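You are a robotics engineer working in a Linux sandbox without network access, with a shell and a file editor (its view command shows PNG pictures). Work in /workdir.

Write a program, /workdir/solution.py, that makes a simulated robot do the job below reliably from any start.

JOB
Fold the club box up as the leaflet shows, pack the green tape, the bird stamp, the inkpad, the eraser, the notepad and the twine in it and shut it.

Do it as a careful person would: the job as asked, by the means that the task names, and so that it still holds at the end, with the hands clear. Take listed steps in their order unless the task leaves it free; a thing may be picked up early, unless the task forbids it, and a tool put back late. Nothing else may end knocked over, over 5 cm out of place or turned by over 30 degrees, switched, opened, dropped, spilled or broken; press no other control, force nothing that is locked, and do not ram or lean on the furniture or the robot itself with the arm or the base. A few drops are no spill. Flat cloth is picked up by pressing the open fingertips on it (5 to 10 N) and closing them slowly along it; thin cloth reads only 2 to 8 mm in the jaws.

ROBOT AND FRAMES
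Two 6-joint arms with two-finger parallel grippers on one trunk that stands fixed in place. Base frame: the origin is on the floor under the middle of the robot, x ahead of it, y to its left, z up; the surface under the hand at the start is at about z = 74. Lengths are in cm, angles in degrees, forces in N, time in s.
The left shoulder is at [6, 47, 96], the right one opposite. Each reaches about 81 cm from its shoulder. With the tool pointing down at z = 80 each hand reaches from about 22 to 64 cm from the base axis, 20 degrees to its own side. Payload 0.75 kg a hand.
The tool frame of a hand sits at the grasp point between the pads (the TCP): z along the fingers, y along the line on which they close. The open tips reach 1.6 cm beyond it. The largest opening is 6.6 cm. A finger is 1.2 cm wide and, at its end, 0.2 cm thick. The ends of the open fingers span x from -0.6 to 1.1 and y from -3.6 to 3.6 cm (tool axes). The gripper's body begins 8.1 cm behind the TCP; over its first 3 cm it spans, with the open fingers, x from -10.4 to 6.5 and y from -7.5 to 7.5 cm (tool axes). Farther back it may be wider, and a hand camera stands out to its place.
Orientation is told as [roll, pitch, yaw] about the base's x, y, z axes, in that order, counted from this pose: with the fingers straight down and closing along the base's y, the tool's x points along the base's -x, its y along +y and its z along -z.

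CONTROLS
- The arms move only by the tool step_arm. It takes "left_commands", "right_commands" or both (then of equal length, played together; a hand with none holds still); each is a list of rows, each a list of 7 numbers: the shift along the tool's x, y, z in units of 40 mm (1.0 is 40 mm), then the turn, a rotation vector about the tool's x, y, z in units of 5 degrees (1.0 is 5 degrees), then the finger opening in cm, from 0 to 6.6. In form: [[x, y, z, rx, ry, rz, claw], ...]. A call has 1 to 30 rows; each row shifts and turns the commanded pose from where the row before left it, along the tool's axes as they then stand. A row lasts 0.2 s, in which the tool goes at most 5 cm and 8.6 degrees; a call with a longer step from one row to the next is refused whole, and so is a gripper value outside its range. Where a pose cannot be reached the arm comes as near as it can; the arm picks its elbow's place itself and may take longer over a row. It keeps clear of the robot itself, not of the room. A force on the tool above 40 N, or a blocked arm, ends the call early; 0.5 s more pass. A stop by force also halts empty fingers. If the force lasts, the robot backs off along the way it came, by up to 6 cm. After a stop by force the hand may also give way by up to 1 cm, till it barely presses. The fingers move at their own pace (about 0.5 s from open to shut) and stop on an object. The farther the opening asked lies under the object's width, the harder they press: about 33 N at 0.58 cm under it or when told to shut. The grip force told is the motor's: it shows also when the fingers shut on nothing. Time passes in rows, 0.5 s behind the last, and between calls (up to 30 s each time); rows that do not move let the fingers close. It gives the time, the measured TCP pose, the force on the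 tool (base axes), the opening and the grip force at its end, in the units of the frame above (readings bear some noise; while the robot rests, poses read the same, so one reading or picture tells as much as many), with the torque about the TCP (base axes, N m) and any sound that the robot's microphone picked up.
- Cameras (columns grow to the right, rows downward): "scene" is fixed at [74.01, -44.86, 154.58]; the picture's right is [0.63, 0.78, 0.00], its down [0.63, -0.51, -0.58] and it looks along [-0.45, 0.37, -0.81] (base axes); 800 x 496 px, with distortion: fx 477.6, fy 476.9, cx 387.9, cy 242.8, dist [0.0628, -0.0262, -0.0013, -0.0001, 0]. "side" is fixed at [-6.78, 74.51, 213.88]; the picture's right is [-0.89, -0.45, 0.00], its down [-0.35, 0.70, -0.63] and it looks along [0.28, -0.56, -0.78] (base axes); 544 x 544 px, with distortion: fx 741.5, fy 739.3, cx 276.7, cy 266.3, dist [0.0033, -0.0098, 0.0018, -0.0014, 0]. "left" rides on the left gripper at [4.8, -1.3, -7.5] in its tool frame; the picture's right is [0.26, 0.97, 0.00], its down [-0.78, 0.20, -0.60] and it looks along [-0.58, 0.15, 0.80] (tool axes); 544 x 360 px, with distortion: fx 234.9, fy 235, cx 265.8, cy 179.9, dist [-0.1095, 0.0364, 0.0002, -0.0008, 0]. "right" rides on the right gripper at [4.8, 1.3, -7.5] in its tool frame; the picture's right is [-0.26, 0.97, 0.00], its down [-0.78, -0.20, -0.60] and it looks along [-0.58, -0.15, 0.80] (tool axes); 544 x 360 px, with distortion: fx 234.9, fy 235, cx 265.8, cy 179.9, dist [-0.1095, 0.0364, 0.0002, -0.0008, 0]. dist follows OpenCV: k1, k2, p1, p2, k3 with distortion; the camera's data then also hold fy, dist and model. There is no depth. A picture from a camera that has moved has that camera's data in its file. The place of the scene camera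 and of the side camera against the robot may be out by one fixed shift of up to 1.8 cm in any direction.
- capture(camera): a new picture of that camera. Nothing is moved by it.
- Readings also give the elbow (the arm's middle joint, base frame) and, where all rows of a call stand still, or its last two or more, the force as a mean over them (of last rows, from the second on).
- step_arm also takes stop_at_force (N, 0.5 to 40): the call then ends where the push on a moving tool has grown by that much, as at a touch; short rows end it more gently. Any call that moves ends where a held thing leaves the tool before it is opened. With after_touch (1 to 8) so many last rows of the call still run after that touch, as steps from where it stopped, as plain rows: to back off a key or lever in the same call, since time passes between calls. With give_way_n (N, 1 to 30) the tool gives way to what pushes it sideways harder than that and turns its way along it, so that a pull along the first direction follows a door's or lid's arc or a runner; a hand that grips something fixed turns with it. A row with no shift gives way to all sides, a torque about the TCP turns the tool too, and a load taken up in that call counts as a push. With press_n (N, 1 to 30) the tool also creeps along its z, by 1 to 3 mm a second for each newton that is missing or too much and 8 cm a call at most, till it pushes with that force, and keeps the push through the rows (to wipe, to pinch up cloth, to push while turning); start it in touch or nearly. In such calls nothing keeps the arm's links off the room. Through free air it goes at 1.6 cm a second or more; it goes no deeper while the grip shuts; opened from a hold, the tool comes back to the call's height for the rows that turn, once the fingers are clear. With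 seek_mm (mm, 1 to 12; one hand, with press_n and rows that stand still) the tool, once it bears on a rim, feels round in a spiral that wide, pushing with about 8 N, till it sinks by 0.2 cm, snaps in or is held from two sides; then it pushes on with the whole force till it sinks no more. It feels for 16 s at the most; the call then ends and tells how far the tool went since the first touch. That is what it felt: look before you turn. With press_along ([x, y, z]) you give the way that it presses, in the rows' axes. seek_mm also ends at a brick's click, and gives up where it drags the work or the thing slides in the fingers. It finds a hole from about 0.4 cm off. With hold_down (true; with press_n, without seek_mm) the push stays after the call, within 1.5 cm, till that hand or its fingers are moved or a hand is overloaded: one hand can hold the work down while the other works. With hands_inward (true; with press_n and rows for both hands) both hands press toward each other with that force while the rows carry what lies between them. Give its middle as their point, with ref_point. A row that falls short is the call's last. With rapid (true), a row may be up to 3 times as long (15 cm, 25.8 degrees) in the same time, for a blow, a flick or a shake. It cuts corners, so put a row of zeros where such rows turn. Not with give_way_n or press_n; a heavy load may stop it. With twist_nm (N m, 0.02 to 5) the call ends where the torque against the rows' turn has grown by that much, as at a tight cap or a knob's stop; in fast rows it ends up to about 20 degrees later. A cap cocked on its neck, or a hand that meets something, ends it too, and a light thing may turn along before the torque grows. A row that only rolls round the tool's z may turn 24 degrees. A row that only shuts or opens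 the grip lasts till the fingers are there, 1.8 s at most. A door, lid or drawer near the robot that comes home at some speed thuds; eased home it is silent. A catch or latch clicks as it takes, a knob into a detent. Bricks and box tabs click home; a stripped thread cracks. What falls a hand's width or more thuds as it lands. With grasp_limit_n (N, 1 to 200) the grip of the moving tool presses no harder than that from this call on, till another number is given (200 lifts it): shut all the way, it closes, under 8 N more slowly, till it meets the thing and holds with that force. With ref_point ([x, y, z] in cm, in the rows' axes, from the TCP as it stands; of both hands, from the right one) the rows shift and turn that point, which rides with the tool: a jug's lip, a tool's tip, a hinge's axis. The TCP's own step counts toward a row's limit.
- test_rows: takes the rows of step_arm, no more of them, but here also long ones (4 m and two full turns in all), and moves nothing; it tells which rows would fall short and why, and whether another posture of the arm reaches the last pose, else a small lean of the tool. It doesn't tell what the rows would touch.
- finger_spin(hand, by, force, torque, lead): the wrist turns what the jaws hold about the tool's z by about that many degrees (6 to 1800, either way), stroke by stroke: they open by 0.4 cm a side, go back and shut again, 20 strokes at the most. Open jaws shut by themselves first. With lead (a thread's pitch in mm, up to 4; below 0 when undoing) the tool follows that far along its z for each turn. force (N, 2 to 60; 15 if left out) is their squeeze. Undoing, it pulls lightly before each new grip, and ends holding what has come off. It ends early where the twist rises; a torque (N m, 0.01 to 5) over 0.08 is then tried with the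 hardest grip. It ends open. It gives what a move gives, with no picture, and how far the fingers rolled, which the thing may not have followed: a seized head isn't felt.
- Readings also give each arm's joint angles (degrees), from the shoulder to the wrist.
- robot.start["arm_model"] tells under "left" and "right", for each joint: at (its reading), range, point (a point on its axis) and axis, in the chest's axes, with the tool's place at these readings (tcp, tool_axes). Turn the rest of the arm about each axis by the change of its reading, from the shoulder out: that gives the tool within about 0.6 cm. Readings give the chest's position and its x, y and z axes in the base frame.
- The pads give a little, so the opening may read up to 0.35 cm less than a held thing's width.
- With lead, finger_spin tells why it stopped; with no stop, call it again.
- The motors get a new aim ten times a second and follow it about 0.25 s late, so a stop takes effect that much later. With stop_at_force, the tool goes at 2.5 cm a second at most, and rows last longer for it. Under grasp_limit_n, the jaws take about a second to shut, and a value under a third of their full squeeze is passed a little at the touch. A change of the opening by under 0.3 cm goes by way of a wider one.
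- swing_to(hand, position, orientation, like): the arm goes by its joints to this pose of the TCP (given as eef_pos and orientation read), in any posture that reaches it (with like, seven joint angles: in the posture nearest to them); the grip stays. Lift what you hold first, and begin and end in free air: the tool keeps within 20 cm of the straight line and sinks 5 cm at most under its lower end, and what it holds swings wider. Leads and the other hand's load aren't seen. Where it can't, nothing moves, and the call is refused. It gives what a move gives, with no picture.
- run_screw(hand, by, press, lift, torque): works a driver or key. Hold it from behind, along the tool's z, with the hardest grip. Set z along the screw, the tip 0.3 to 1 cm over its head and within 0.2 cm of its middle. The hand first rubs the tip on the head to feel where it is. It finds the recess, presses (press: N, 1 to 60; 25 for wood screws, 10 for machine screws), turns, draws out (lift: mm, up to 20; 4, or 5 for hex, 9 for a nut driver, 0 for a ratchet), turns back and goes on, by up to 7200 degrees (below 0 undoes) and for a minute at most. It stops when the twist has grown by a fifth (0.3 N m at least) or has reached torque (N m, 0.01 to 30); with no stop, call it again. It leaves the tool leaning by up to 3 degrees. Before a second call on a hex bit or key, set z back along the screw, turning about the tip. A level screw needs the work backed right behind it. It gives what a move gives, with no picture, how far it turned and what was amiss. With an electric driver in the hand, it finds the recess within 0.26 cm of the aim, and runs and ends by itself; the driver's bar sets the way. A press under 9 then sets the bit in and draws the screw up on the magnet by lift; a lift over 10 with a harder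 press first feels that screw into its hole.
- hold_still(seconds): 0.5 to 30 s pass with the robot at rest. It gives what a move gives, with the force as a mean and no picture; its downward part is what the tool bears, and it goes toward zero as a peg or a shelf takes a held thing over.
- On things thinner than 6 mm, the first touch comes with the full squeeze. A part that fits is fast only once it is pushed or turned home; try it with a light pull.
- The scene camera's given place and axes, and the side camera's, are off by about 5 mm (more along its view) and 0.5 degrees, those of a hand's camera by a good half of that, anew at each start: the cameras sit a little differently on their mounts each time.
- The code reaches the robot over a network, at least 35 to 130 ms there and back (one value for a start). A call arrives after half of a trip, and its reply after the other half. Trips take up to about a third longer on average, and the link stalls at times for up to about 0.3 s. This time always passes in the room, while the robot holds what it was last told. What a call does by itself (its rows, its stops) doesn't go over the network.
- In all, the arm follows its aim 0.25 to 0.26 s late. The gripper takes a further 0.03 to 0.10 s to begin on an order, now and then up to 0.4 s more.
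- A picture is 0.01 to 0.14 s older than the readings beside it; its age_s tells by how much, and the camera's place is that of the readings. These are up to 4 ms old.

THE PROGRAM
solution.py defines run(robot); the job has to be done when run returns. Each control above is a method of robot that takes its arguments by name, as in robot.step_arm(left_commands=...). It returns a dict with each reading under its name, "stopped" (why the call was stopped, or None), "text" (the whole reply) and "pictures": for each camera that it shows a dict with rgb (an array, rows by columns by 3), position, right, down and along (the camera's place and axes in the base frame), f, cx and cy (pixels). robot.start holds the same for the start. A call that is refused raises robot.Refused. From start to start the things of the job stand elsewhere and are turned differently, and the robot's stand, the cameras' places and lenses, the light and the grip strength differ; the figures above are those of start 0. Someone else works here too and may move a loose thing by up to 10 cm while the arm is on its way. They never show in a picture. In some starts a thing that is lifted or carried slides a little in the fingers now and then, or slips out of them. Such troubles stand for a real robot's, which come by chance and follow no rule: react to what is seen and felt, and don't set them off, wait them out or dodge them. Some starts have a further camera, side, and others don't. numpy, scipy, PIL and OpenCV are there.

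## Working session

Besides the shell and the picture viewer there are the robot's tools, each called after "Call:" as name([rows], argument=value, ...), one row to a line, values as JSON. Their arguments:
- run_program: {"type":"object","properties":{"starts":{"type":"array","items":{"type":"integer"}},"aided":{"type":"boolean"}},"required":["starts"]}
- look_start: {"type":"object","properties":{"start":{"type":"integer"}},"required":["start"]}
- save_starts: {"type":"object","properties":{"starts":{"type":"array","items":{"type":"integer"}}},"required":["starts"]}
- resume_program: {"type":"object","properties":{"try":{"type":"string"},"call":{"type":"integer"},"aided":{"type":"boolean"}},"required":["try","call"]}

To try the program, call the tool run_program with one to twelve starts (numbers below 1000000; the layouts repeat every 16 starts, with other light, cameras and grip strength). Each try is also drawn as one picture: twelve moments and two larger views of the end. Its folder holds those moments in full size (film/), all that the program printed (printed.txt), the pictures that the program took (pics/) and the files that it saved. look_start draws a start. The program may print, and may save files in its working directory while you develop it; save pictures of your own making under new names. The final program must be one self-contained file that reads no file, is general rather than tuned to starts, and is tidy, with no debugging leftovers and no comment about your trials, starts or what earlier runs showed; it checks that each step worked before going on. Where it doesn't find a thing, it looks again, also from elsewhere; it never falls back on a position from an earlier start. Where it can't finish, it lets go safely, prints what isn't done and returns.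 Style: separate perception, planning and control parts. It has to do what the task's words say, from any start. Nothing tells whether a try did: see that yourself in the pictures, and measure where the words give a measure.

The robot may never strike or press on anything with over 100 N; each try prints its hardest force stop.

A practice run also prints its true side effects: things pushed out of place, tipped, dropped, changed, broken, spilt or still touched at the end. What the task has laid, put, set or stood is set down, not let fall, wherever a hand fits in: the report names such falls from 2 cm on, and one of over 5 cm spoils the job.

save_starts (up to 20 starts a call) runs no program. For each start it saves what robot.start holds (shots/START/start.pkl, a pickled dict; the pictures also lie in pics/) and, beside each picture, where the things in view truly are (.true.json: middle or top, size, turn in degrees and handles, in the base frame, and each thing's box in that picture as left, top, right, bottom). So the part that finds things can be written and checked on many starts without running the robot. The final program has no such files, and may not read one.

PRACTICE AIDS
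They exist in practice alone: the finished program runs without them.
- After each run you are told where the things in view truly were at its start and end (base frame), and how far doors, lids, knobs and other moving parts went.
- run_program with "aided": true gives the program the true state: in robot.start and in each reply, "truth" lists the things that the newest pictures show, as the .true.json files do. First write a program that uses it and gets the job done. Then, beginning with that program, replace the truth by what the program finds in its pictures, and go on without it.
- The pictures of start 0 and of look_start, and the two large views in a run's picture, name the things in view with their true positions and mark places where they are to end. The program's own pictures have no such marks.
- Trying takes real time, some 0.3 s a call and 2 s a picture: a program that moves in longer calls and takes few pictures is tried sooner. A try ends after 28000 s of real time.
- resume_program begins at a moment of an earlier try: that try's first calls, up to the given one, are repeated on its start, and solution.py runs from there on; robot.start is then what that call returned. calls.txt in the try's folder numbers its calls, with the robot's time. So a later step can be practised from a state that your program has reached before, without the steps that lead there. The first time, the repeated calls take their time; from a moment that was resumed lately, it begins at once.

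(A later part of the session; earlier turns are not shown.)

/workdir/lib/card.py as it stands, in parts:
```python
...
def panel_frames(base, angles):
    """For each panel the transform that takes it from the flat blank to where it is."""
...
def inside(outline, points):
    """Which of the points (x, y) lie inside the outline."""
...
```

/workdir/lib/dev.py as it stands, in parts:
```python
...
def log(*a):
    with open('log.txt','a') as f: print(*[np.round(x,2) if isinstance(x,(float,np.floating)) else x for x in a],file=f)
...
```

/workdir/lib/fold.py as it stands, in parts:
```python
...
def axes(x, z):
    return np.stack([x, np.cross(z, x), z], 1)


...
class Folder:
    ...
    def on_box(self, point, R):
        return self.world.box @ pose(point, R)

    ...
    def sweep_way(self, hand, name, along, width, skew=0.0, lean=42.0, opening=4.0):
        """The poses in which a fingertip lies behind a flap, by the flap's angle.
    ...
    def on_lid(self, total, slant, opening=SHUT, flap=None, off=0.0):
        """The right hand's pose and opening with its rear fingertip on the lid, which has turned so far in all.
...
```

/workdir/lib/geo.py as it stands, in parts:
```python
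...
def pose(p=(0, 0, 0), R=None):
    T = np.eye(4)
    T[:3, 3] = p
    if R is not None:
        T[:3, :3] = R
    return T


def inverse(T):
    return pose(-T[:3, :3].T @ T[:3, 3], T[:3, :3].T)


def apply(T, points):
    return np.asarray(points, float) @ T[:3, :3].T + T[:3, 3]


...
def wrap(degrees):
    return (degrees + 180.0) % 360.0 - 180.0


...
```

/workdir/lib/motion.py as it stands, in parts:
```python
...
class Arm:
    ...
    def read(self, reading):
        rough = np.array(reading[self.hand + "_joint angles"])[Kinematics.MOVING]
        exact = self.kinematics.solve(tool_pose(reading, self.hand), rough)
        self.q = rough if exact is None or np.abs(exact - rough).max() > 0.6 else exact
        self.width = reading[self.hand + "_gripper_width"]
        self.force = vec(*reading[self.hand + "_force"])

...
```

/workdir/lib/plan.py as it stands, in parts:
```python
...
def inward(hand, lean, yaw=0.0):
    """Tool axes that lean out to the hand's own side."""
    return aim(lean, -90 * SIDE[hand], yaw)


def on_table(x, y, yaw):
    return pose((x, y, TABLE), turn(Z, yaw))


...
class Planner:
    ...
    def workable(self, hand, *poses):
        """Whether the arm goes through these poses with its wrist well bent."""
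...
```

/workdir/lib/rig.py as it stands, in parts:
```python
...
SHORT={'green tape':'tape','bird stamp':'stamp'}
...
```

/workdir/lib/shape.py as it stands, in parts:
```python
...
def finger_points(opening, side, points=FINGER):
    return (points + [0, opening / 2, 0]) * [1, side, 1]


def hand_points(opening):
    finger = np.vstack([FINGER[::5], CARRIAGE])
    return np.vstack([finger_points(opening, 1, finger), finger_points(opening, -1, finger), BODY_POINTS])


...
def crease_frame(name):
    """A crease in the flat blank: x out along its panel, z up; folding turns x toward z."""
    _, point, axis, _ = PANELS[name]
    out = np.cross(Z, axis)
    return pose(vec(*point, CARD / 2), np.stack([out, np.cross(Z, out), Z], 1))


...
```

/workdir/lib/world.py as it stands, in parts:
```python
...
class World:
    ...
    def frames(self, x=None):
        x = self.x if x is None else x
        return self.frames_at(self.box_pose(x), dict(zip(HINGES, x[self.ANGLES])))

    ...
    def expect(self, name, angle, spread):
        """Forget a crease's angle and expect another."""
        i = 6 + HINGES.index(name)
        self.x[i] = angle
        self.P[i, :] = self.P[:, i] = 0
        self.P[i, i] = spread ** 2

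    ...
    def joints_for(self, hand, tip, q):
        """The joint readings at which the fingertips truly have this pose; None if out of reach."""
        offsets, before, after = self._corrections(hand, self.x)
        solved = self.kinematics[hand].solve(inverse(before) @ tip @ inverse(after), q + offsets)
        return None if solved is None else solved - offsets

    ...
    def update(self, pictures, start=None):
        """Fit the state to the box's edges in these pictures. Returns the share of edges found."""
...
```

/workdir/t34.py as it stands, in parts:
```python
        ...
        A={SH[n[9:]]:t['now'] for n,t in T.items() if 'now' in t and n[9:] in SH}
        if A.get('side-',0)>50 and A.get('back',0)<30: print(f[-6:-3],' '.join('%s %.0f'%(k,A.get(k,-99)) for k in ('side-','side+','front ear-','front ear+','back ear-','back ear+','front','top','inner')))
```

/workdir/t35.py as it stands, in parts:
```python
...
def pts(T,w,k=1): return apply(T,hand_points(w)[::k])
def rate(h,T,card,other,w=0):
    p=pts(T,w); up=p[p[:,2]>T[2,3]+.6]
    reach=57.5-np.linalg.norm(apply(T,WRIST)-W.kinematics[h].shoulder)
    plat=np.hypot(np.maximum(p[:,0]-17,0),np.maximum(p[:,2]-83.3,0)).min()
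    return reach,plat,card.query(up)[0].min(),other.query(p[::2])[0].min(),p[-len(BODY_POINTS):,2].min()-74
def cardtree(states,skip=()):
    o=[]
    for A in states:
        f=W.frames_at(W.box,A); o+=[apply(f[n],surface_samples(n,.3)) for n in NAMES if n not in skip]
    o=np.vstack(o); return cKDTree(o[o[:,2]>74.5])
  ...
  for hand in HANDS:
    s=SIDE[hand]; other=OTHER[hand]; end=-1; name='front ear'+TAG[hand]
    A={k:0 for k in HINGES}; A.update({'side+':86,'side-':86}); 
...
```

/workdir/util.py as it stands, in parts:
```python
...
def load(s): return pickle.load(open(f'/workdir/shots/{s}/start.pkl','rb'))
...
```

```bash
cd /workdir; cat > t36.py <<'E'
from t35 import *
import sys
mode=sys.argv[1]
if mode=='ear':
  W.put(on_table(37.5,-6,2))
  for hand,end in (('left',-1),('right',-1),('right',1),('left',1)):
    s=SIDE[hand]; other=OTHER[hand]; name=('front ear' if end<0 else 'back ear')+TAG[hand]
    A={k:0 for k in HINGES}; A.update({'side+':86,'side-':86}); 
    for k in HINGES:
        if 'ear' in k: A[k]=-10 if end<0 or 'back' in k else 87
    grasp = pose((end * (EAR_X + 3.5), s * (HALF_Y + 2.3), CARD / 2), axes(-end * X, -s * Y))
    oth=cKDTree(np.vstack([pts(panel_frames(W.box,{**A,name:d})[name]@grasp,1,2) for d in range(-15,150,12)]))
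    card=cardtree([A,{**A,**{k:-20 for k in A if A[k]==-10}},{**A,**{k:0 for k in A if A[k]==-10}}])
    for x,y,lean,az,yaw in ([(13.3,5,32,20,40),(13.5,4.5,30,22,40),(13.5,5,30,25,50)] if end<0 else [(-9.5,5,25,0,0),(-10,4.5,22,0,0)]):
        R=aim(lean,-90*SIDE[other]+az*SIDE[other],-yaw*SIDE[other]); T=W.box@pose((x,-s*y,.3),R)
        print(other,x,y,lean,az,yaw,np.round(rate(other,T,card,oth),1),P.workable(other,T))
base={k:0 for k in HINGES}; base.update({'side+':89,'side-':89,'front':90,'top':81,'inner':99,'front ear+':90,'front ear-':90,'back ear+':87,'back ear-':87})
if mode=='lid':
  W.put(P.pack_pose); A={**base,'wing+':90,'wing-':90,'back':90}
  for k,v in A.items(): W.expect(k,v,1)
  keys=[(144,36,None,98),(151,36,None,106),(157,36,None,106),(162,31,None,106),(166,22,None,106),(170,2,4.2)]
  card=cardtree([{**A,'lid':k[0]-90,'flap':f} for k in keys[:5] for f in (98,110)]+[{**A,'lid':80,'flap':92}],skip=('front','top','inner','front ear+','front ear-','side+','side-'))
  for dy in (0,-2,-4):
    hs=[F.on_lid(*k) for k in keys]
    oth=cKDTree(np.vstack([pts(pose((0,dy,0))@T,w,2) for T,w in hs])); res=[]
    for y,lean,az,yaw in product((3,4.5,6,7.5),(30,38,46),(-90,-75,-60,-45,-30),(-90,-45,0,45)):
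        R=aim(lean,az,yaw); low=apply(pose(R=R),hand_points(0))[:,2].min(); T=W.box@pose((-5.4,y,4.72-low),R)
        r=rate('left',T,card,oth)
        if P.workable('left',T): res.append((round(min(r[1]/3,r[2]/.5,r[3]/1.8),2),y,lean,az,yaw,np.round(r,1)))
    res.sort(key=lambda r:-r[0]); print('dy',dy)
    for y in (3,4.5,6,7.5): [print(r) for r in [r for r in res if r[1]==y][:2]]
if mode=='flap':
  W.put(P.tip_pose); W.lying='back'; A={**base,'back':45}
  for k,v in A.items(): W.expect(k,v,1)
  way=F.sweep_way("right","flap",-7.5,3.7,-70)
  for a in (14,25,40,55,70,85,100,115,130):
      T=inverse(W.frames()['lid'])@way(a); p=apply(T,finger_points(4.,-1)); c=apply(inverse(crease_frame('flap')),p); r=np.hypot(c[:,0],c[:,2])
      ang=100+wrap(np.degrees(np.arctan2(c[:,2],c[:,0])+np.arcsin(np.minimum(.075/r,1)))-100); ok=inside(OUTLINES['flap'],apply(crease_frame('flap'),np.c_[r,c[:,1],0*r])); i=np.argmax(np.where(ok,ang,-99))
      print(a,'pushed %.0f r %.1f y %.1f back %.1f'%(ang[i],r[i],c[i,1],-FINGER[i,2]),np.round(T[:3,3],1))
  oth=cKDTree(np.vstack([pts(way(a),4,2) for a in range(10,125,10)])); card=cardtree([{**A,'flap':f} for f in (20,60,90,120)]); res=[]
  for x,y,lean,az,yaw in product((12.5,14.2,16),(-1.5,0,1.5,3),(28,36,44),(-90,-75),(0,-45,45,-90)):
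        R=aim(lean,az,yaw); T=W.box@pose((x,y,.4),R); r=rate('left',T,card,oth)
        if P.workable('left',T): res.append((round(min(r[0]/1.5,r[2]/1.2,r[3]/1.8,r[4]/2),2),x,y,lean,az,yaw,np.round(r,1)))
        if (x,y,lean,az,yaw)==(14.2,3,28,-90,0): print('old',np.round(r,1))
  res.sort(key=lambda r:-r[0])
  for y in (-1.5,0,1.5,3): [print(r) for r in [r for r in res if r[2]==y][:3]]
E
python t36.py ear; (python t36.py lid > d1.txt &  python t36.py flap; wait); cat d1.txt
```

```text
right 13.3 5 32 20 40 [ 8.2 24.8  1.6  4.8  4.4] True
right 13.5 4.5 30 22 40 [ 7.5 24.9  1.8  4.1  4.8] True
right 13.5 5 30 25 50 [ 8.1 24.1  1.6  3.8  4.9] True
left 13.3 5 32 20 40 [ 2.2 24.3  1.6  4.9  4.4] True
left 13.5 4.5 30 22 40 [ 1.3 24.4  1.8  4.2  4.8] True
left 13.5 5 30 25 50 [ 1.9 23.5  1.6  3.9  4.9] True
left -9.5 5 25 0 0 [12.5  4.7  1.7  2.7  5.8] True
left -10 4.5 22 0 0 [11.3  4.2  2.1  2.6  6.4] True
right -9.5 5 25 0 0 [22.2  5.3  1.7  3.   5.8] True
right -10 4.5 22 0 0 [21.4  4.8  2.1  2.4  6.4] True
14 pushed 43 r 2.5 y -7.5 back 1.6 [22.2 -4.7  2. ]
25 pushed 53 r 2.8 y -7.3 back 1.8 [22.  -4.4  2.4]
40 pushed 64 r 3.3 y -7.2 back 2.1 [21.8 -4.   2.9]
55 pushed 73 r 3.5 y -7.1 back 2.0 [21.4 -4.   3.4]
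70 pushed 83 r 3.7 y -7.0 back 1.8 [20.8 -4.   3.8]
85 pushed 96 r 2.7 y -5.6 back 0.0 [20.2 -4.   4.1]
100 pushed 111 r 2.8 y -5.6 back 0.0 [19.5 -4.   4.1]
115 pushed 126 r 2.7 y -5.8 back 0.0 [18.8 -4.   3.9]
130 pushed 139 r 2.9 y -5.8 back 0.0 [18.2 -4.   3.5]
old [ 2.9 20.2  2.3  5.5  5.4]
(np.float64(1.63), 12.5, -1.5, 28, -75, -90, array([ 2.8, 15.2,  2. ,  2.9,  5.3]))
(np.float64(1.53), 14.2, -1.5, 36, -75, 0, array([ 3.7, 18.2,  1.8,  3.2,  3.5]))
(np.float64(1.39), 14.2, -1.5, 36, -75, -90, array([ 3.8, 16.6,  1.7,  3. ,  3.9]))
(np.float64(1.76), 14.2, 0, 28, -75, 0, array([ 2.6, 18.6,  2.8,  3.6,  5.1]))
(np.float64(1.6), 14.2, 0, 36, -90, 0, array([ 2.6, 20. ,  1.9,  4. ,  3.8]))
(np.float64(1.57), 14.2, 0, 36, -90, -45, array([ 2.5, 18.6,  1.9,  2.9,  3.8]))
(np.float64(1.61), 14.2, 1.5, 28, -75, -45, array([ 3.6, 17.3,  2. ,  2.9,  5.2]))
(np.float64(1.57), 14.2, 1.5, 36, -90, -45, array([ 3.5, 18.7,  1.9,  4.2,  3.8]))
(np.float64(1.45), 12.5, 1.5, 28, -90, -45, array([ 3.1, 16.9,  1.7,  3.1,  5.4]))
(np.float64(1.96), 14.2, 3, 28, -90, 0, array([ 2.9, 20.2,  2.3,  5.5,  5.4]))
(np.float64(1.77), 14.2, 3, 36, -90, 0, array([ 4.5, 20.3,  2.1,  6.5,  3.8]))
(np.float64(1.71), 14.2, 3, 28, -90, -45, array([ 2.8, 18.8,  2.1,  3.8,  5.4]))
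dy 0
(np.float64(0.19), 3, 30, -45, 45, array([16.7,  3.4,  0.2,  0.3,  9.4]))
(np.float64(0.12), 3, 30, -60, 0, array([16.7,  5.8,  0.2,  0.2,  9.3]))
(np.float64(0.15), 4.5, 30, -45, 45, array([18.1,  3.4,  0.2,  0.3,  9.4]))
(np.float64(0.15), 4.5, 30, -30, -90, array([16.1,  2.6,  0.5,  0.3,  9.3]))
(np.float64(0.73), 6, 38, -30, 0, array([19.9,  3. ,  0.5,  1.3,  8.1]))
(np.float64(0.33), 6, 38, -30, -90, array([19.6,  1.2,  0.6,  0.6,  7.7]))
(np.float64(0.93), 7.5, 38, -30, 0, array([21.3,  3.1,  0.5,  1.7,  8.1]))
(np.float64(0.44), 7.5, 38, -30, -90, array([21. ,  1.3,  0.7,  2. ,  7.7]))
dy -2
(np.float64(0.27), 3, 38, -30, 0, array([17.2,  2.9,  0.5,  0.5,  8.1]))
(np.float64(0.19), 3, 30, -60, 0, array([16.7,  5.8,  0.2,  0.3,  9.3]))
(np.float64(0.96), 4.5, 38, -30, 0, array([18.6,  3. ,  0.5,  1.7,  8.1]))
(np.float64(0.39), 4.5, 38, -30, -90, array([18.2,  1.2,  0.6,  1.1,  7.7]))
(np.float64(0.98), 6, 38, -30, 0, array([19.9,  3. ,  0.5,  1.8,  8.1]))
(np.float64(0.41), 6, 38, -30, -90, array([19.6,  1.2,  0.6,  2.2,  7.7]))
(np.float64(1.03), 7.5, 38, -30, 0, array([21.3,  3.1,  0.5,  1.9,  8.1]))
(np.float64(0.44), 7.5, 38, -30, -90, array([21. ,  1.3,  0.7,  2.2,  7.7]))
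dy -4
(np.float64(0.96), 3, 38, -30, 0, array([17.2,  2.9,  0.5,  1.8,  8.1]))
(np.float64(0.37), 3, 38, -30, -90, array([16.8,  1.1,  0.6,  1.6,  7.7]))
(np.float64(0.99), 4.5, 38, -30, 0, array([18.6,  3. ,  0.5,  2. ,  8.1]))
(np.float64(0.39), 4.5, 30, -30, -90, array([16.1,  2.6,  0.5,  0.7,  9.3]))
(np.float64(1.01), 6, 38, -30, 0, array([19.9,  3. ,  0.5,  2.1,  8.1]))
(np.float64(0.69), 6, 30, -45, 0, array([18.9,  5. ,  0.4,  1.2,  9.6]))
(np.float64(1.03), 7.5, 38, -30, 0, array([21.3,  3.1,  0.5,  2.9,  8.1]))
(np.float64(0.82), 7.5, 30, -45, 0, array([20.2,  5.1,  0.4,  2.6,  9.6]))
```

```bash
cd /workdir; cat > t37.py <<'E'
from t35 import *
base={k:0 for k in HINGES}; base.update({'side+':89,'side-':89,'front':90,'top':81,'inner':99,'front ear+':90,'front ear-':90,'back ear+':87,'back ear-':87})
W.put(P.pack_pose); A={**base,'wing+':90,'wing-':90,'back':90}
for k,v in A.items(): W.expect(k,v,1)
keys=[(144,36,None,98),(151,36,None,106),(157,36,None,106),(162,31,None,106),(166,22,None,106),(170,2,4.2)]
card=cardtree([{**A,'lid':k[0]-90,'flap':f} for k in keys[:5] for f in (98,110)]+[{**A,'lid':80,'flap':92}],skip=('front','top','inner','front ear+','front ear-','side+','side-'))
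hs=[F.on_lid(*k) for k in keys]
for k,(T,w) in zip(keys,hs): print(k,np.round((inverse(W.box)@T)[:3,3],1),round(w,1))
dy=float(sys.argv[1]); othk=[cKDTree(pts(pose((0,dy,0))@T,w,2)) for T,w in hs]; res=[]
oth=cKDTree(np.vstack([t.data for t in othk]))
for y,lean,az,yaw in product((5,6,7),(38,44,50),(-70,-60,-50,-40),(-20,0,20)):
    R=aim(lean,az,yaw); low=apply(pose(R=R),hand_points(0))[:,2].min(); T=W.box@pose((-5.55,y,4.72-low),R)
    r=rate('left',T,card,oth); e=R[:,0]
    if P.workable('left',T): res.append((round(min(r[1]/3,r[2]/.5,r[3]/1.8),2),y,lean,az,yaw,np.round(r,1),'edge tilt %.0f'%np.degrees(np.arcsin(e[2])),np.round([t.query(pts(T,0,2))[0].min() for t in othk],1)))
res.sort(key=lambda r:-r[0])
for y in (5,6,7): [print(*r) for r in [r for r in res if r[1]==y][:5]]
E
(python t37.py 0 > d1.txt &  python t37.py -1.5; wait); cat d1.txt
```

```text
(144, 36, None, 98) [-1.6 -1.   8.6] 4.3
(151, 36, None, 106) [-1.9 -1.   7.7] 3.9
(157, 36, None, 106) [-2.2 -1.   6.9] 3.9
(162, 31, None, 106) [-2.3 -1.   6.4] 3.8
(166, 22, None, 106) [-2.5 -1.   6.1] 3.7
(170, 2, 4.2) [-2.8 -1.   6.2] 4.2
(144, 36, None, 98) [-1.6 -1.   8.6] 4.3
(151, 36, None, 106) [-1.9 -1.   7.7] 3.9
(157, 36, None, 106) [-2.2 -1.   6.9] 3.9
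(162, 31, None, 106) [-2.3 -1.   6.4] 3.8
(166, 22, None, 106) [-2.5 -1.   6.1] 3.7
(170, 2, 4.2) [-2.8 -1.   6.2] 4.2
```

```bash
cd /workdir; sed -i "s/    if P.workable('left',T): res.append((round/    q=W.joints_for('left',T,POSTURE['left'])\n    if q is not None: res.append((round/; s/,'edge tilt %.0f'/,np.round(q),'edge tilt %.0f'/; /^for k,(T,w) in zip/d; s/(38,44,50),(-70,-60,-50,-40)/(32,38,44),(-70,-60,-50,-40)/" t37.py; (python t37.py 0 > d1.txt &  python t37.py -1.5; wait); echo; cat d1.txt; cat lib/kin.py
```

```text
0.94 5 44 -50 -20 [22.5  2.9  0.5  1.7  7. ] [ 63.  26. 121.  36. -14.   2.] edge tilt -37 [6.3 2.8 1.7 1.8 2.  1.9]
0.93 5 44 -60 20 [22.8  3.8  0.5  2.   6.4] [ 59.  27. 122. 169.  12. -93.] edge tilt -7 [7.9 4.  2.4 2.  2.3 3.6]
0.93 5 44 -50 20 [22.7  2.9  0.6  1.7  6.3] [ 63.  27. 122.  33. -14.  44.] edge tilt -14 [7.5 3.5 2.  1.7 1.9 3.6]
0.9 5 44 -60 0 [22.7  4.5  0.5  1.6  6.4] [  59.   26.  122.  169.   12. -113.] edge tilt -20 [7.4 3.4 1.9 1.6 1.8 4.2]
0.89 5 44 -40 0 [21.8  2.7  0.7  2.   7.1] [  67.   27.  120. -114.   18.  172.] edge tilt -32 [6.9 4.6 2.5 2.  2.8 4.2]
1.07 6 44 -60 0 [23.5  4.6  0.5  2.4  6.4] [  58.   25.  124.  167.   13. -112.] edge tilt -20 [8.  4.1 2.7 2.4 2.4 4.5]
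1.0 6 44 -50 0 [23.4  3.6  0.6  1.8  6.7] [ 62.  25. 123.  30. -14.  27.] edge tilt -27 [8.1 4.2 2.2 1.8 2.3 5.4]
0.98 6 44 -50 -20 [23.3  2.9  0.5  2.7  7. ] [ 63.  25. 123.  31. -14.   6.] edge tilt -37 [7.2 3.7 2.7 2.7 2.9 2.9]
0.98 6 44 -50 20 [23.6  2.9  0.6  2.3  6.3] [ 62.  26. 124.  29. -15.  48.] edge tilt -14 [8.2 4.3 2.7 2.3 2.6 4.1]
0.92 6 44 -60 20 [23.6  3.9  0.5  2.7  6.4] [ 58.  26. 124. 167.  14. -92.] edge tilt -7 [8.6 4.7 3.1 2.7 3.  4.3]
1.21 7 44 -50 0 [24.3  3.6  0.6  2.4  6.7] [ 61.  25. 125.  26. -15.  30.] edge tilt -27 [8.7 4.7 2.8 2.4 2.8 5.6]
1.12 7 38 -50 20 [22.8  3.6  0.6  2.1  7.6] [ 61.  24. 122.  55.  -7.  20.] edge tilt -12 [7.9 4.  2.4 2.1 2.4 3.7]
1.11 7 44 -60 0 [24.3  4.6  0.6  3.2  6.4] [  57.   25.  125.  165.   14. -111.] edge tilt -20 [8.7 4.7 3.5 3.3 3.2 5. ]
1.07 7 44 -60 20 [24.4  3.9  0.5  3.4  6.4] [ 57.  25. 126. 165.  15. -91.] edge tilt -7 [9.3 5.4 3.8 3.4 3.7 5.1]
1.0 7 38 -60 0 [22.6  5.1  0.5  2.3  7.7] [ 57.  24. 122. 138.   5. -83.] edge tilt -18 [7.6 3.7 2.6 2.3 2.3 4. ]

0.89 5 44 -40 0 [21.8  2.7  0.7  1.7  7.1] [  67.   27.  120. -114.   18.  172.] edge tilt -32 [5.6 3.6 2.2 1.7 2.5 2.7]
0.63 5 44 -50 0 [22.6  3.5  0.6  1.1  6.7] [ 63.  26. 121.  34. -14.  23.] edge tilt -27 [6.3 3.5 1.4 1.1 1.8 3.9]
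0.58 5 38 -40 0 [20.2  3.4  0.6  1.   8.2] [ 66.  27. 116. -82.  14. 140.] edge tilt -28 [4.5 2.5 1.2 1.  1.5 1.7]
0.56 5 44 -70 20 [22.3  4.9  0.3  1.   6.6] [ 54.  27. 121. 131.  16. -56.] edge tilt -0 [6.6 3.1 1.5 1.  1.5 2.9]
0.54 5 44 -60 -20 [22.6  4.   0.3  1.2  7.1] [ 59.  26. 122. -11. -12.  47.] edge tilt -32 [6.  2.2 1.8 1.7 1.2 1.4]
0.91 6 44 -60 20 [23.6  3.9  0.5  1.6  6.4] [ 58.  26. 124. 167.  14. -92.] edge tilt -7 [7.5 3.6 2.  1.6 2.  3.3]
0.77 6 44 -60 -20 [23.4  4.   0.4  2.2  7.1] [ 58.  25. 123. -13. -13.  48.] edge tilt -32 [6.7 3.  2.6 2.2 2.2 2.3]
0.73 6 44 -60 0 [23.5  4.6  0.5  1.3  6.4] [  58.   25.  124.  167.   13. -112.] edge tilt -20 [7.1 3.1 1.5 1.3 1.4 4.1]
0.69 6 44 -50 -20 [23.3  2.9  0.5  1.2  7. ] [ 63.  25. 123.  31. -14.   6.] edge tilt -37 [5.9 2.4 1.2 1.3 1.5 1.4]
0.69 6 44 -50 20 [23.6  2.9  0.6  1.2  6.3] [ 62.  26. 124.  29. -15.  48.] edge tilt -14 [7.1 3.2 1.6 1.2 1.6 3.4]
1.11 7 44 -60 0 [24.3  4.6  0.6  2.   6.4] [  57.   25.  125.  165.   14. -111.] edge tilt -20 [7.7 3.7 2.3 2.  2.  4.3]
1.07 7 44 -60 20 [24.4  3.9  0.5  2.3  6.4] [ 57.  25. 126. 165.  15. -91.] edge tilt -7 [8.2 4.4 2.7 2.3 2.7 3.9]
1.0 7 44 -50 20 [24.4  3.   0.7  2.   6.3] [ 61.  25. 126.  25. -16.  51.] edge tilt -14 [7.8 3.9 2.4 2.  2.3 3.8]
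0.99 7 44 -50 -20 [24.2  3.   0.5  2.2  7. ] [ 62.  25. 125.  27. -15.   9.] edge tilt -37 [6.7 3.2 2.2 2.2 2.4 2.4]
0.85 7 44 -70 0 [23.7  5.7  0.4  2.7  6.3] [ 53.  25. 124. 131.  18. -78.] edge tilt -14 [7.8 4.1 3.  2.7 2.7 3.7]
from geo import *


class Kinematics:
    """Forward and inverse kinematics of one arm, from the robot's own arm model."""
    MOVING = [0, 1, 3, 4, 5, 6]

    def __init__(self, model, chest):
        keep = self.MOVING
        self.at = np.array(model["at"])[keep]
        self.limits = np.array(model["range"])[keep]
        self.points = np.array(model["point"])[keep] + chest
        self.axes = np.array([unit(vec(*model["axis"][i])) for i in keep])
        u, _, vt = np.linalg.svd(np.array(model["tool_axes"]).T)
        self.tool = pose(np.array(model["tcp"]) + chest, u @ vt)
        self.shoulder = self.points[1]

    def forward(self, q):
        """The tool's pose, and the point and axis of each joint."""
        T, points, axes = np.eye(4), [], []
        for point, axis, angle in zip(self.points, self.axes, q - self.at):
            points.append(apply(T, point))
            axes.append(T[:3, :3] @ axis)
            T = T @ about(point, axis, angle)
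        return T @ self.tool, np.array(points), np.array(axes)

    def jacobian(self, q):
        """Shift (cm) and turn (degrees) of the tool per degree of each joint."""
        T, points, axes = self.forward(q)
        return T, np.vstack([np.radians(np.cross(axes, T[:3, 3] - points)).T, axes.T])

    def solve(self, target, q):
        """Joint angles for a pose, starting from q; None if it is out of reach."""
        q = np.array(q, float)
        weight = vec(1, 1, 1, 0.3, 0.3, 0.3)
        for _ in range(40):
            T, J = self.jacobian(q)
            error = weight * np.r_[target[:3, 3] - T[:3, 3], to_rotvec(target[:3, :3] @ T[:3, :3].T)]
            if np.linalg.norm(error) < 0.01:
                return q
            J = weight[:, None] * J
            step = J.T @ np.linalg.solve(J @ J.T + 1e-4 * np.eye(6), error)
            q = np.clip(q + step * min(1.0, 20.0 / np.abs(step).max()), *self.limits.T)
        return None
```

```bash
cd /workdir; sed -i "s/(5,6,7),(32,38,44),(-70,-60,-50,-40),(-20,0,20)/(5,6,7),(46,50,54),(-72,-66,-60),(-40,-20,0,20)/; s/q=W.joints_for('left',T,POSTURE\['left'\])/q=W.joints_for('left',T,vec(55,25,122,130,20,-70))/" t37.py; cat >> t37.py <<'E'
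print(W.joints_for('left',F.on_box((-5.33, 7.3, 3.5), inward("left", 40, -90)),POSTURE['left']),W.kinematics['left'].limits.T)
E
python t37.py -0.5
```

```text
1.12 5 54 -60 20 [25.1  3.4  0.6  2.7  4.7] [ 58.  28. 127. 174.  29. -99.] edge tilt -8 [7.  4.7 3.1 2.7 3.1 4.5]
1.08 5 54 -60 0 [25.   3.7  0.5  2.1  4.7] [  59.   28.  127.  174.   29. -119.] edge tilt -24 [6.8 4.3 2.5 2.1 2.4 5.3]
1.01 5 50 -60 0 [24.2  4.   0.5  1.8  5.2] [  59.   28.  125.  173.   23. -117.] edge tilt -23 [7.  3.9 2.2 1.8 2.  4.8]
1.01 5 50 -60 20 [24.2  3.5  0.5  2.4  5.1] [ 59.  28. 125. 173.  23. -97.] edge tilt -8 [7.1 4.4 2.8 2.4 2.7 4. ]
0.91 5 46 -60 20 [23.3  3.7  0.5  1.6  6. ] [ 59.  27. 123. 171.  16. -95.] edge tilt -7 [7.1 3.7 2.  1.6 2.  3.3]
1.19 6 54 -60 0 [25.8  3.8  0.6  3.   4.7] [  58.   27.  129.  173.   30. -118.] edge tilt -24 [7.7 4.8 3.2 3.  3.2 5.6]
1.14 6 54 -60 20 [25.9  3.4  0.6  3.4  4.7] [ 57.  28. 129. 173.  31. -98.] edge tilt -8 [7.8 5.4 3.8 3.4 3.9 5.2]
1.09 6 46 -60 0 [24.   4.4  0.5  2.   6. ] [  58.   26.  125.  169.   17. -114.] edge tilt -21 [7.8 3.7 2.3 2.  2.  4.5]
1.09 6 50 -60 0 [25.   4.   0.5  2.5  5.2] [  58.   27.  127.  172.   24. -117.] edge tilt -23 [7.9 4.4 2.8 2.5 2.6 5.1]
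1.05 6 54 -66 0 [25.5  4.6  0.5  3.5  4.7] [  54.   28.  128.  158.   31. -105.] edge tilt -19 [7.7 4.9 3.7 3.5 3.5 5.2]
1.28 7 54 -60 0 [26.6  3.8  0.7  3.8  4.7] [  56.   27.  131.  171.   31. -118.] edge tilt -24 [8.6 5.5 4.1 3.8 4.  6.2]
1.2 7 50 -60 0 [25.8  4.1  0.6  3.3  5.2] [  57.   26.  129.  170.   25. -116.] edge tilt -23 [8.8 5.  3.6 3.3 3.4 5.6]
1.17 7 54 -66 0 [26.3  4.6  0.6  4.3  4.7] [  53.   27.  130.  157.   32. -105.] edge tilt -19 [8.6 5.6 4.6 4.3 4.3 5.8]
1.16 7 50 -60 20 [25.9  3.6  0.6  3.7  5.1] [ 56.  26. 129. 170.  25. -96.] edge tilt -8 [8.9 5.7 4.1 3.7 4.1 5.4]
1.16 7 54 -60 20 [26.7  3.5  0.7  4.3  4.7] [ 56.  27. 131. 171.  32. -98.] edge tilt -8 [8.7 6.1 4.5 4.3 4.6 6. ]
[  47.17   29.65  115.91   83.22   27.19 -121.28] [[-175. -104.    2. -175. -105. -175.]
 [ 175.   70.  178.  175.  126.  175.]]
```

```bash
cd /workdir; cat > t38.py <<'E'
import sys,glob,pickle; sys.path[:0]=['/workdir/lib','/workdir']
from rig import *
for d in sorted(glob.glob('runs/05[123]_start*')):
    L=open(d+'/log.txt').read().split('\n'); last={}; out=[]
    for f in sorted(glob.glob(d+'/look*.pk')):
        try: T=pickle.load(open(f,'rb'))[3]
        except Exception as e: continue
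        n=int(f[-6:-3])
        for k,t in T.items():
            if 'now' in t: continue
            c=np.array(t['centre'][:2])
            if k in last and np.linalg.norm(c-last[k][1])>1.5:
                hand=any(l.split(' ')[0].isdigit() and last[k][0]-25<=int(l.split(' ')[0])<=n and ('gripped '+SHORT.get(k,k)) in l for l in L)
                if not hand and k!='club box': out.append((k,last[k][0],n,last[k][1].tolist(),c.tolist()))
            last[k]=n,c
    print(d,out)
E
python t38.py; grep -h "slipped\|missed" runs/05*/printed.txt | sort | uniq -c; sed -n 1,75p lib/things.py; sed -n 140,202p lib/vision.py
```

```text
      1 the eraser was missed
      2 the green tape was missed
      2 the notepad was missed
from scipy.ndimage import distance_transform_edt
from world import *

# ---------------------------------------------------------------------------------------------
# Perception: the things to pack, and what stands on the table
# ---------------------------------------------------------------------------------------------


def ring(grid, inner, outer):
    """A mask of the cells between two radii."""
    n = int(outer / grid.cell)
    radius = grid.cell * np.hypot(*np.mgrid[-n:n + 1, -n:n + 1])
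    return ((radius >= inner) & (radius <= outer)).astype(np.uint8)


def ring_mean(image, grid, inner, outer):
    mask = ring(grid, inner, outer)
    return cv2.filter2D(image, -1, mask / np.float32(mask.sum()), borderType=cv2.BORDER_REPLICATE)


def bare_wood(picture):
    return (np.abs(picture.warm + 0.05 * picture.glare) < 0.09) & (np.abs(picture.cool) < 0.13) & (picture.light > np.log(30))


def bare_card(picture):
    return (picture.pink > 0) & (picture.cool < 0.6) & (picture.warm < 0.3) & (picture.light > np.log(30))


COLOURS = {
    "green": lambda p: ramp(-p.warm - 0.7 * np.abs(p.cool), 0.05, 0.12) * (1 - p.glare),
    "blue": lambda p: ramp(p.cool, 0.5, 0.65) * ramp(-p.warm, 0.2, 0.3),
    "yellow": lambda p: np.maximum(
        ramp(-p.cool - p.warm, 0.1, 0.22) * ramp(-p.cool, -0.03, 0.05) * ramp(-np.abs(p.warm + 0.11), -0.16, -0.1),
        ramp(-p.warm, 0.09, 0.125) * ramp(-p.cool, -0.24, -0.17) * ramp(p.light, 5.1, 5.25)),
    "purple": lambda p: ramp(p.cool, 0.45, 0.62) * ramp(p.warm, -0.12, -0.02),
    "wood": lambda p: ramp(-np.abs(p.warm + 0.1 * p.glare), -0.22, -0.14) * ramp(-np.abs(p.cool), -0.3, -0.2),
}


class Thing:
    """A thing to pack. Its top has a colour between two radii, or else is wooden with a dark mark."""

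    def __init__(self, name, size, is_round, colour, radii):
        self.name, self.size, self.is_round, self.colour, self.radii = name, vec(*size), is_round, colour, radii
        self.radius = self.size[0] / 2 if is_round else np.hypot(*size[:2]) / 2
        self.place = self.yaw = None

    def likeness(self, picture, camera_pose, grid):
        """For each cell how much it looks like this thing's middle, and how clear the view of it is."""
        def above(image, fill=0.0):
            return picture.from_above(camera_pose, image, grid, self.size[2], fill)
        colour, (inner, outer) = above(COLOURS[self.colour](picture)), self.radii
        if self.colour == "wood":
            light = above(picture.light) - 5
            mean, square = (ring_mean(image, grid, outer + 0.3, outer + 0.6) for image in (light, light ** 2))
            rim = mean - 1.5 * np.sqrt(np.maximum(square - mean ** 2, 0))
            score = ramp(rim - ring_mean(light, grid, inner, outer), 0.0, 0.2) * ring_mean(colour, grid, outer + 0.3, outer + 0.7) ** 2
        else:
            score = ring_mean(colour, grid, inner, outer) - 2 * ring_mean(colour, grid, self.radius + 0.9, self.radius + 1.6)
            score -= ring_mean(colour, grid, 0, inner - 0.4) if inner else 0
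        clear = ring_mean(above(bare_wood(picture) | bare_card(picture)), grid, self.radius + 0.6, self.radius + 1.6)
        return np.maximum(score, 0), ramp(clear, 0.3, 0.7) * (1 - 0.8 * ring_mean(above(picture.glare), grid, 0, 1.5))

    def outline(self, count=40):
        """Points round the top, and the outward normals there."""
        if self.is_round:
            normals = np.array([turn(Z, a)[:2, 0] for a in np.linspace(0, 360, count, endpoint=False)])
            return normals * self.radius, normals
        normals = np.repeat([(1, 0), (0, 1), (-1, 0), (0, -1)], count // 4, 0)
        along = np.tile(np.linspace(-0.85, 0.85, count // 4), 4)[:, None] * normals[:, ::-1]
        return (normals + along) * self.size[:2] / 2, normals

    def surface(self):
        """Points on its sides and top; while its turn is unknown, on the cylinder that holds it."""
        rim = self.outline(32)[0] @ turn(Z, self.yaw or 0)[:2, :2].T
        d = apply(back, points) - o
        t = (CARD / 2 - o[2]) / np.where(np.abs(d[:, 2]) > 1e-9, d[:, 2], 1e-9)
        spot = o[:2] + t[:, None] * d[:, :2]
        outline = OUTLINES[name]
        near = np.flatnonzero((t > 0) & (t < nearest) & (spot >= outline[:, :2].min(0)).all(1)
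                              & (spot <= outline[:, :2].max(0)).all(1))
        hit = near[inside(outline, spot[near])]
        if index == 0:
            for slot in SLOTS:
                hit = hit[~inside(np.array(slot), spot[hit])]
        best[hit], nearest[hit] = index, t[hit]
    return best, nearest


class Edges:
    """The edges of the box that a camera sees, as sample points with their picture normals."""

    def __init__(self, picture, camera_pose, frames, subset=None):
        index = np.arange(len(EDGE_PANEL)) if subset is None else subset
        panel, beyond = EDGE_PANEL[index], EDGE_BEYOND[index]
        T = np.array([frames[name] for name in NAMES])
        points = np.einsum("nij,nj->ni", T[panel, :3, :3], EDGE_POINT[index]) + T[panel, :3, 3]
        outward = np.einsum("nij,nj->ni", T[panel, :3, :3], EDGE_NORMAL[index])
        face = T[panel, :3, 2]
        along = np.cross(outward, face)
        origin = camera_pose[:3, 3]
        distance = np.linalg.norm(points - origin, axis=1)
        ray = (points - origin) / distance[:, None]
        facing = -(ray * face).sum(1)
        across = np.cross(along, ray)
        across *= (np.sign((across * outward).sum(1)) / (np.linalg.norm(across, axis=1) + 1e-9))[:, None]
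        probe = across * np.maximum(2.0 * distance / picture.f[0], 0.1)[:, None]
        hits, depths = first_hits(frames, origin, np.vstack([points - probe, points + probe]))
        inner, outer = np.split(hits, 2)
        behind = (np.split(depths, 2)[1] - 1) * distance
        fold = np.abs((face * T[outer, :3, 2]).sum(1)) < 0.95
        self.silhouette = outer < 0
        seen = (inner == panel) & (np.abs(facing) > 0.08) & (
            self.silhouette | ((outer == beyond) & fold) | ((outer != beyond) & (behind > 0.4)))
        points = points + face * (np.sign(facing) * CARD / 2)[:, None]
        points += outward * np.where((beyond >= 0) & (outer != beyond), CARD / 2, 0.0)[:, None]
        pixels, normals = picture.normals(camera_pose, points, along, across)
        seen &= picture.holds(pixels) & np.isfinite(normals).all(1)
        self.index, self.panel, self.points = index[seen], panel[seen], points[seen]
        self.pixels, self.normals, self.silhouette = pixels[seen], normals[seen], self.silhouette[seen]
        self.gradient = np.stack([((picture.project(camera_pose, self.points + 0.01 * axis) - self.pixels)
                                   * self.normals).sum(1) / 0.01 for axis in np.eye(3)], 1)
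        self.gradient = np.nan_to_num(self.gradient)

    def strengths(self, picture, offsets):
        """How much each place along each normal looks like that edge, and whether it can be seen."""
        s = np.r_[offsets[0] - 0.5 * np.arange(8, 0, -1), offsets, offsets[-1] + 0.5 * np.arange(1, 9)]
        places = self.pixels[:, None] + s[:, None] * self.normals[:, None]
        pink, light, lit = (picture.sample(image, places) for image in (picture.pink, picture.light, picture.lit))
        clear = (lit > 0.5) & picture.holds(places, 1)
        inner, middle, outer = np.s_[:, 3:-13], np.s_[:, 8:-8], np.s_[:, 13:-3]
        card_inside, card_outside = pink[inner] > 0, pink[outer] > 0
        colour_step = -2 * gaussian_filter1d(pink, 1.5, order=1, axis=1)[middle] / 0.035
        light_step = np.abs(2 * gaussian_filter1d(light, 1.5, order=1, axis=1))[middle] / 0.02
        strength = np.where(self.silhouette[:, None], colour_step * (card_inside & ~card_outside),
                            light_step * (card_inside & card_outside))
        visible = clear[inner] & clear[outer]
        return strength * visible, visibleTraceback (most recent call last):
  File "/workdir/t38.py", line 11, in <module>
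    c=np.array(t['centre'][:2])
               ~^^^^^^^^^^
KeyError: 'centre'
```

```bash
cd /workdir; sed -i "s/if 'now' in t: continue/if 'now' in t or 'centre' not in t: continue/" t38.py; python t38.py 2>&1 | cut -c1-300; sed -n 75,147p lib/things.py
```

```text
runs/051_start1 []
runs/051_start10 []
runs/051_start13 []
runs/051_start3 [('gold spacer', 14, 81, [44.9, 21.3], [39.9, 30.7])]
runs/052_start0 []
runs/052_start12 [('gold spacer', 8, 11, [39.9, 35.7], [44.9, 26.3])]
runs/052_start14 [('gold spacer', 8, 11, [29.9, 35.7], [34.9, 26.3]), ('gold spacer', 101, 127, [34.9, 26.3], [29.9, 35.7])]
runs/052_start5 []
runs/053_start0 []
runs/053_start1 [('green tape', 697, 739, [32.6, 2.6], [24.4, 7.6]), ('bird stamp', 697, 739, [36.6, -7.0], [27.4, -2.7]), ('inkpad', 697, 739, [32.5, -7.1], [23.5, -2.2]), ('eraser', 697, 739, [36.9, -2.6], [28.0, 1.9]), ('notepad', 697, 739, [37.6, 2.1], [29.2, 6.5])]
runs/053_start10 []
runs/053_start12 [('gold spacer', 8, 11, [39.9, 35.7], [44.9, 26.3]), ('gold spacer', 14, 65, [44.9, 26.3], [39.9, 35.7]), ('gold spacer', 440, 469, [39.9, 35.7], [44.9, 26.3]), ('gold spacer', 469, 481, [44.9, 26.3], [39.9, 35.7])]
runs/053_start13 [('gold spacer', 8, 11, [29.9, 30.7], [34.9, 21.3]), ('green tape', 644, 665, [33.5, 3.3], [26.5, -0.7]), ('bird stamp', 644, 665, [37.3, -6.5], [33.4, -8.8])]
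runs/053_start3 [('gold spacer', 14, 180, [44.9, 21.3], [39.9, 30.7]), ('gold spacer', 196, 213, [39.9, 30.7], [44.9, 21.3]), ('gold spacer', 213, 220, [44.9, 21.3], [39.9, 30.7]), ('gold spacer', 388, 417, [39.9, 30.7], [44.9, 21.3]), ('gold spacer', 417, 452, [44.9, 21.3], [39.9, 30.7]), ('gold sp
runs/053_start5 [('bird stamp', 690, 727, [37.6, -7.3], [37.8, -8.9]), ('eraser', 690, 727, [37.6, -2.8], [38.4, -4.3]), ('notepad', 690, 727, [37.7, 2.0], [39.0, 0.6])]
runs/053_start8 [('green tape', 782, 819, [34.1, 3.2], [32.8, 0.8]), ('bird stamp', 782, 819, [38.0, -6.6], [35.4, -9.5]), ('inkpad', 782, 819, [33.4, -6.4], [30.8, -8.5]), ('eraser', 782, 819, [38.4, -2.3], [36.4, -5.3]), ('notepad', 782, 819, [38.6, 2.7], [37.3, -0.2])]
        rim = self.outline(32)[0] @ turn(Z, self.yaw or 0)[:2, :2].T
        if self.yaw is None:
            rim *= self.radius / np.linalg.norm(rim, axis=1)[:, None]
        layers = ((1, 0.15), (1, 0.45), (1, 0.75), (1, 1), (0.7, 1), (0.35, 1))
        return np.vstack([np.c_[self.place + size * rim, np.full(len(rim), TABLE + level * self.size[2])] for size, level in layers])

    def fit_outline(self, picture, camera_pose, near):
        """The place and turn, close to near, at which the top's outline lies best on edges, and the share that does."""
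        grid, reach = Grid(near - 4.5, near + 4.5, 0.05), 16
        views = [cv2.GaussianBlur(picture.from_above(camera_pose, image, grid, self.size[2]), (0, 0), 1.2)
                 for image in (picture.light, picture.warm, picture.cool)]
        slopes = np.array([np.gradient(view, grid.cell) for view in views])
        likeness = self.likeness(picture, camera_pose, grid)[0]
        i, j = grid.index(near)
        window = np.s_[i - reach:i + reach + 1, j - reach:j + reach + 1]
        points, normals = self.outline()
        fits = []
        for yaw in [0] if self.is_round else np.arange(0, 180, 2.0):
            R = turn(Z, yaw)[:2, :2]
            share = 0.0
            for (a, b), normal in zip(np.round(points @ R.T / grid.cell).astype(int), normals @ R.T):
                part = slopes[:, :, i + a - reach:i + a + reach + 1, j + b - reach:j + b + reach + 1]
                across, along = (np.linalg.norm(part[:, 0] * n[0] + part[:, 1] * n[1], axis=0) for n in (normal, (-normal[1], normal[0])))
                share = share + np.tanh(np.maximum(across - along, 0) / 0.7) / len(points)
            score = share + 0.5 * likeness[window]
            cell = np.unravel_index(np.argmax(score), score.shape)
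            fits.append((score[cell], grid.xy[window][cell], yaw, share[cell]))
        return max(fits, key=lambda fit: fit[0])[1:]


def make_things():
    return [Thing("green tape", (3.6, 3.6, 1.8), True, "green", (1.35, 1.8)),
            Thing("bird stamp", (3.6, 2.8, 2.0), False, "wood", (0.38, 0.72)),
            Thing("inkpad", (3.3, 3.3, 1.9), False, "purple", (0, 1.6)),
            Thing("eraser", (4.2, 2.2, 1.6), False, "blue", (0, 1.0)),
            Thing("notepad", (4.0, 4.0, 1.6), False, "yellow", (0, 1.9)),
            Thing("twine", (3.2, 3.2, 2.0), True, "wood", (0, 0.24))]


SEARCH_GRID = Grid((12, -62), (76, 46), 0.16)


def search_thing(world, thing, pictures, grid=SEARCH_GRID):
    """How much each cell looks like the thing's place over all pictures, and how well it is seen."""
    votes, weights = 0.0, 0.4
    for picture in pictures:
        score, clear = thing.likeness(picture, world.camera_pose(picture), grid)
        slack = 0.4 if picture.camera in HANDS else 0.7
        weight = clear * (1.0 if picture.camera in HANDS else 0.5)
        votes, weights = votes + weight * cv2.dilate(score, ring(grid, 0, slack)) ** 2, weights + weight
    return np.sqrt(cv2.GaussianBlur(votes / weights, (0, 0), 0.3 / grid.cell)), weights


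def footprint(frames, grid=TABLE_GRID):
    """The cells over which the box lies."""
    cells = np.zeros(grid.shape, np.uint8)
    for name, frame in frames.items():
        cv2.fillPoly(cells, [np.stack(grid.index(apply(frame, OUTLINES[name]))[::-1], 1).astype(np.int32)], 1)
    return cells > 0


def distance_to(cells, grid=TABLE_GRID):
    return distance_transform_edt(~cells) * grid.cell


def height_map(world, pictures):
    """How high something may stand on each cell: a view of bare table shows the way to it to be empty."""
    views = [(p, world.camera_pose(p), cv2.erode(bare_wood(p) * p.lit, np.ones((5, 5), np.uint8))) for p in pictures]
    heights = np.full(TABLE_GRID.shape, 40.0, np.float32)
    for height in (30, 24, 20, 16, 13, 10, 8, 6, 4.5, 3, 2, 1, 0):
        heights[sum(p.from_above(camera_pose, image, TABLE_GRID, height) for p, camera_pose, image in views) > 0.9] = height
    heights[distance_to(footprint(world.frames())) < 1.6] = 0
    return cv2.medianBlur(heights, 3)
```

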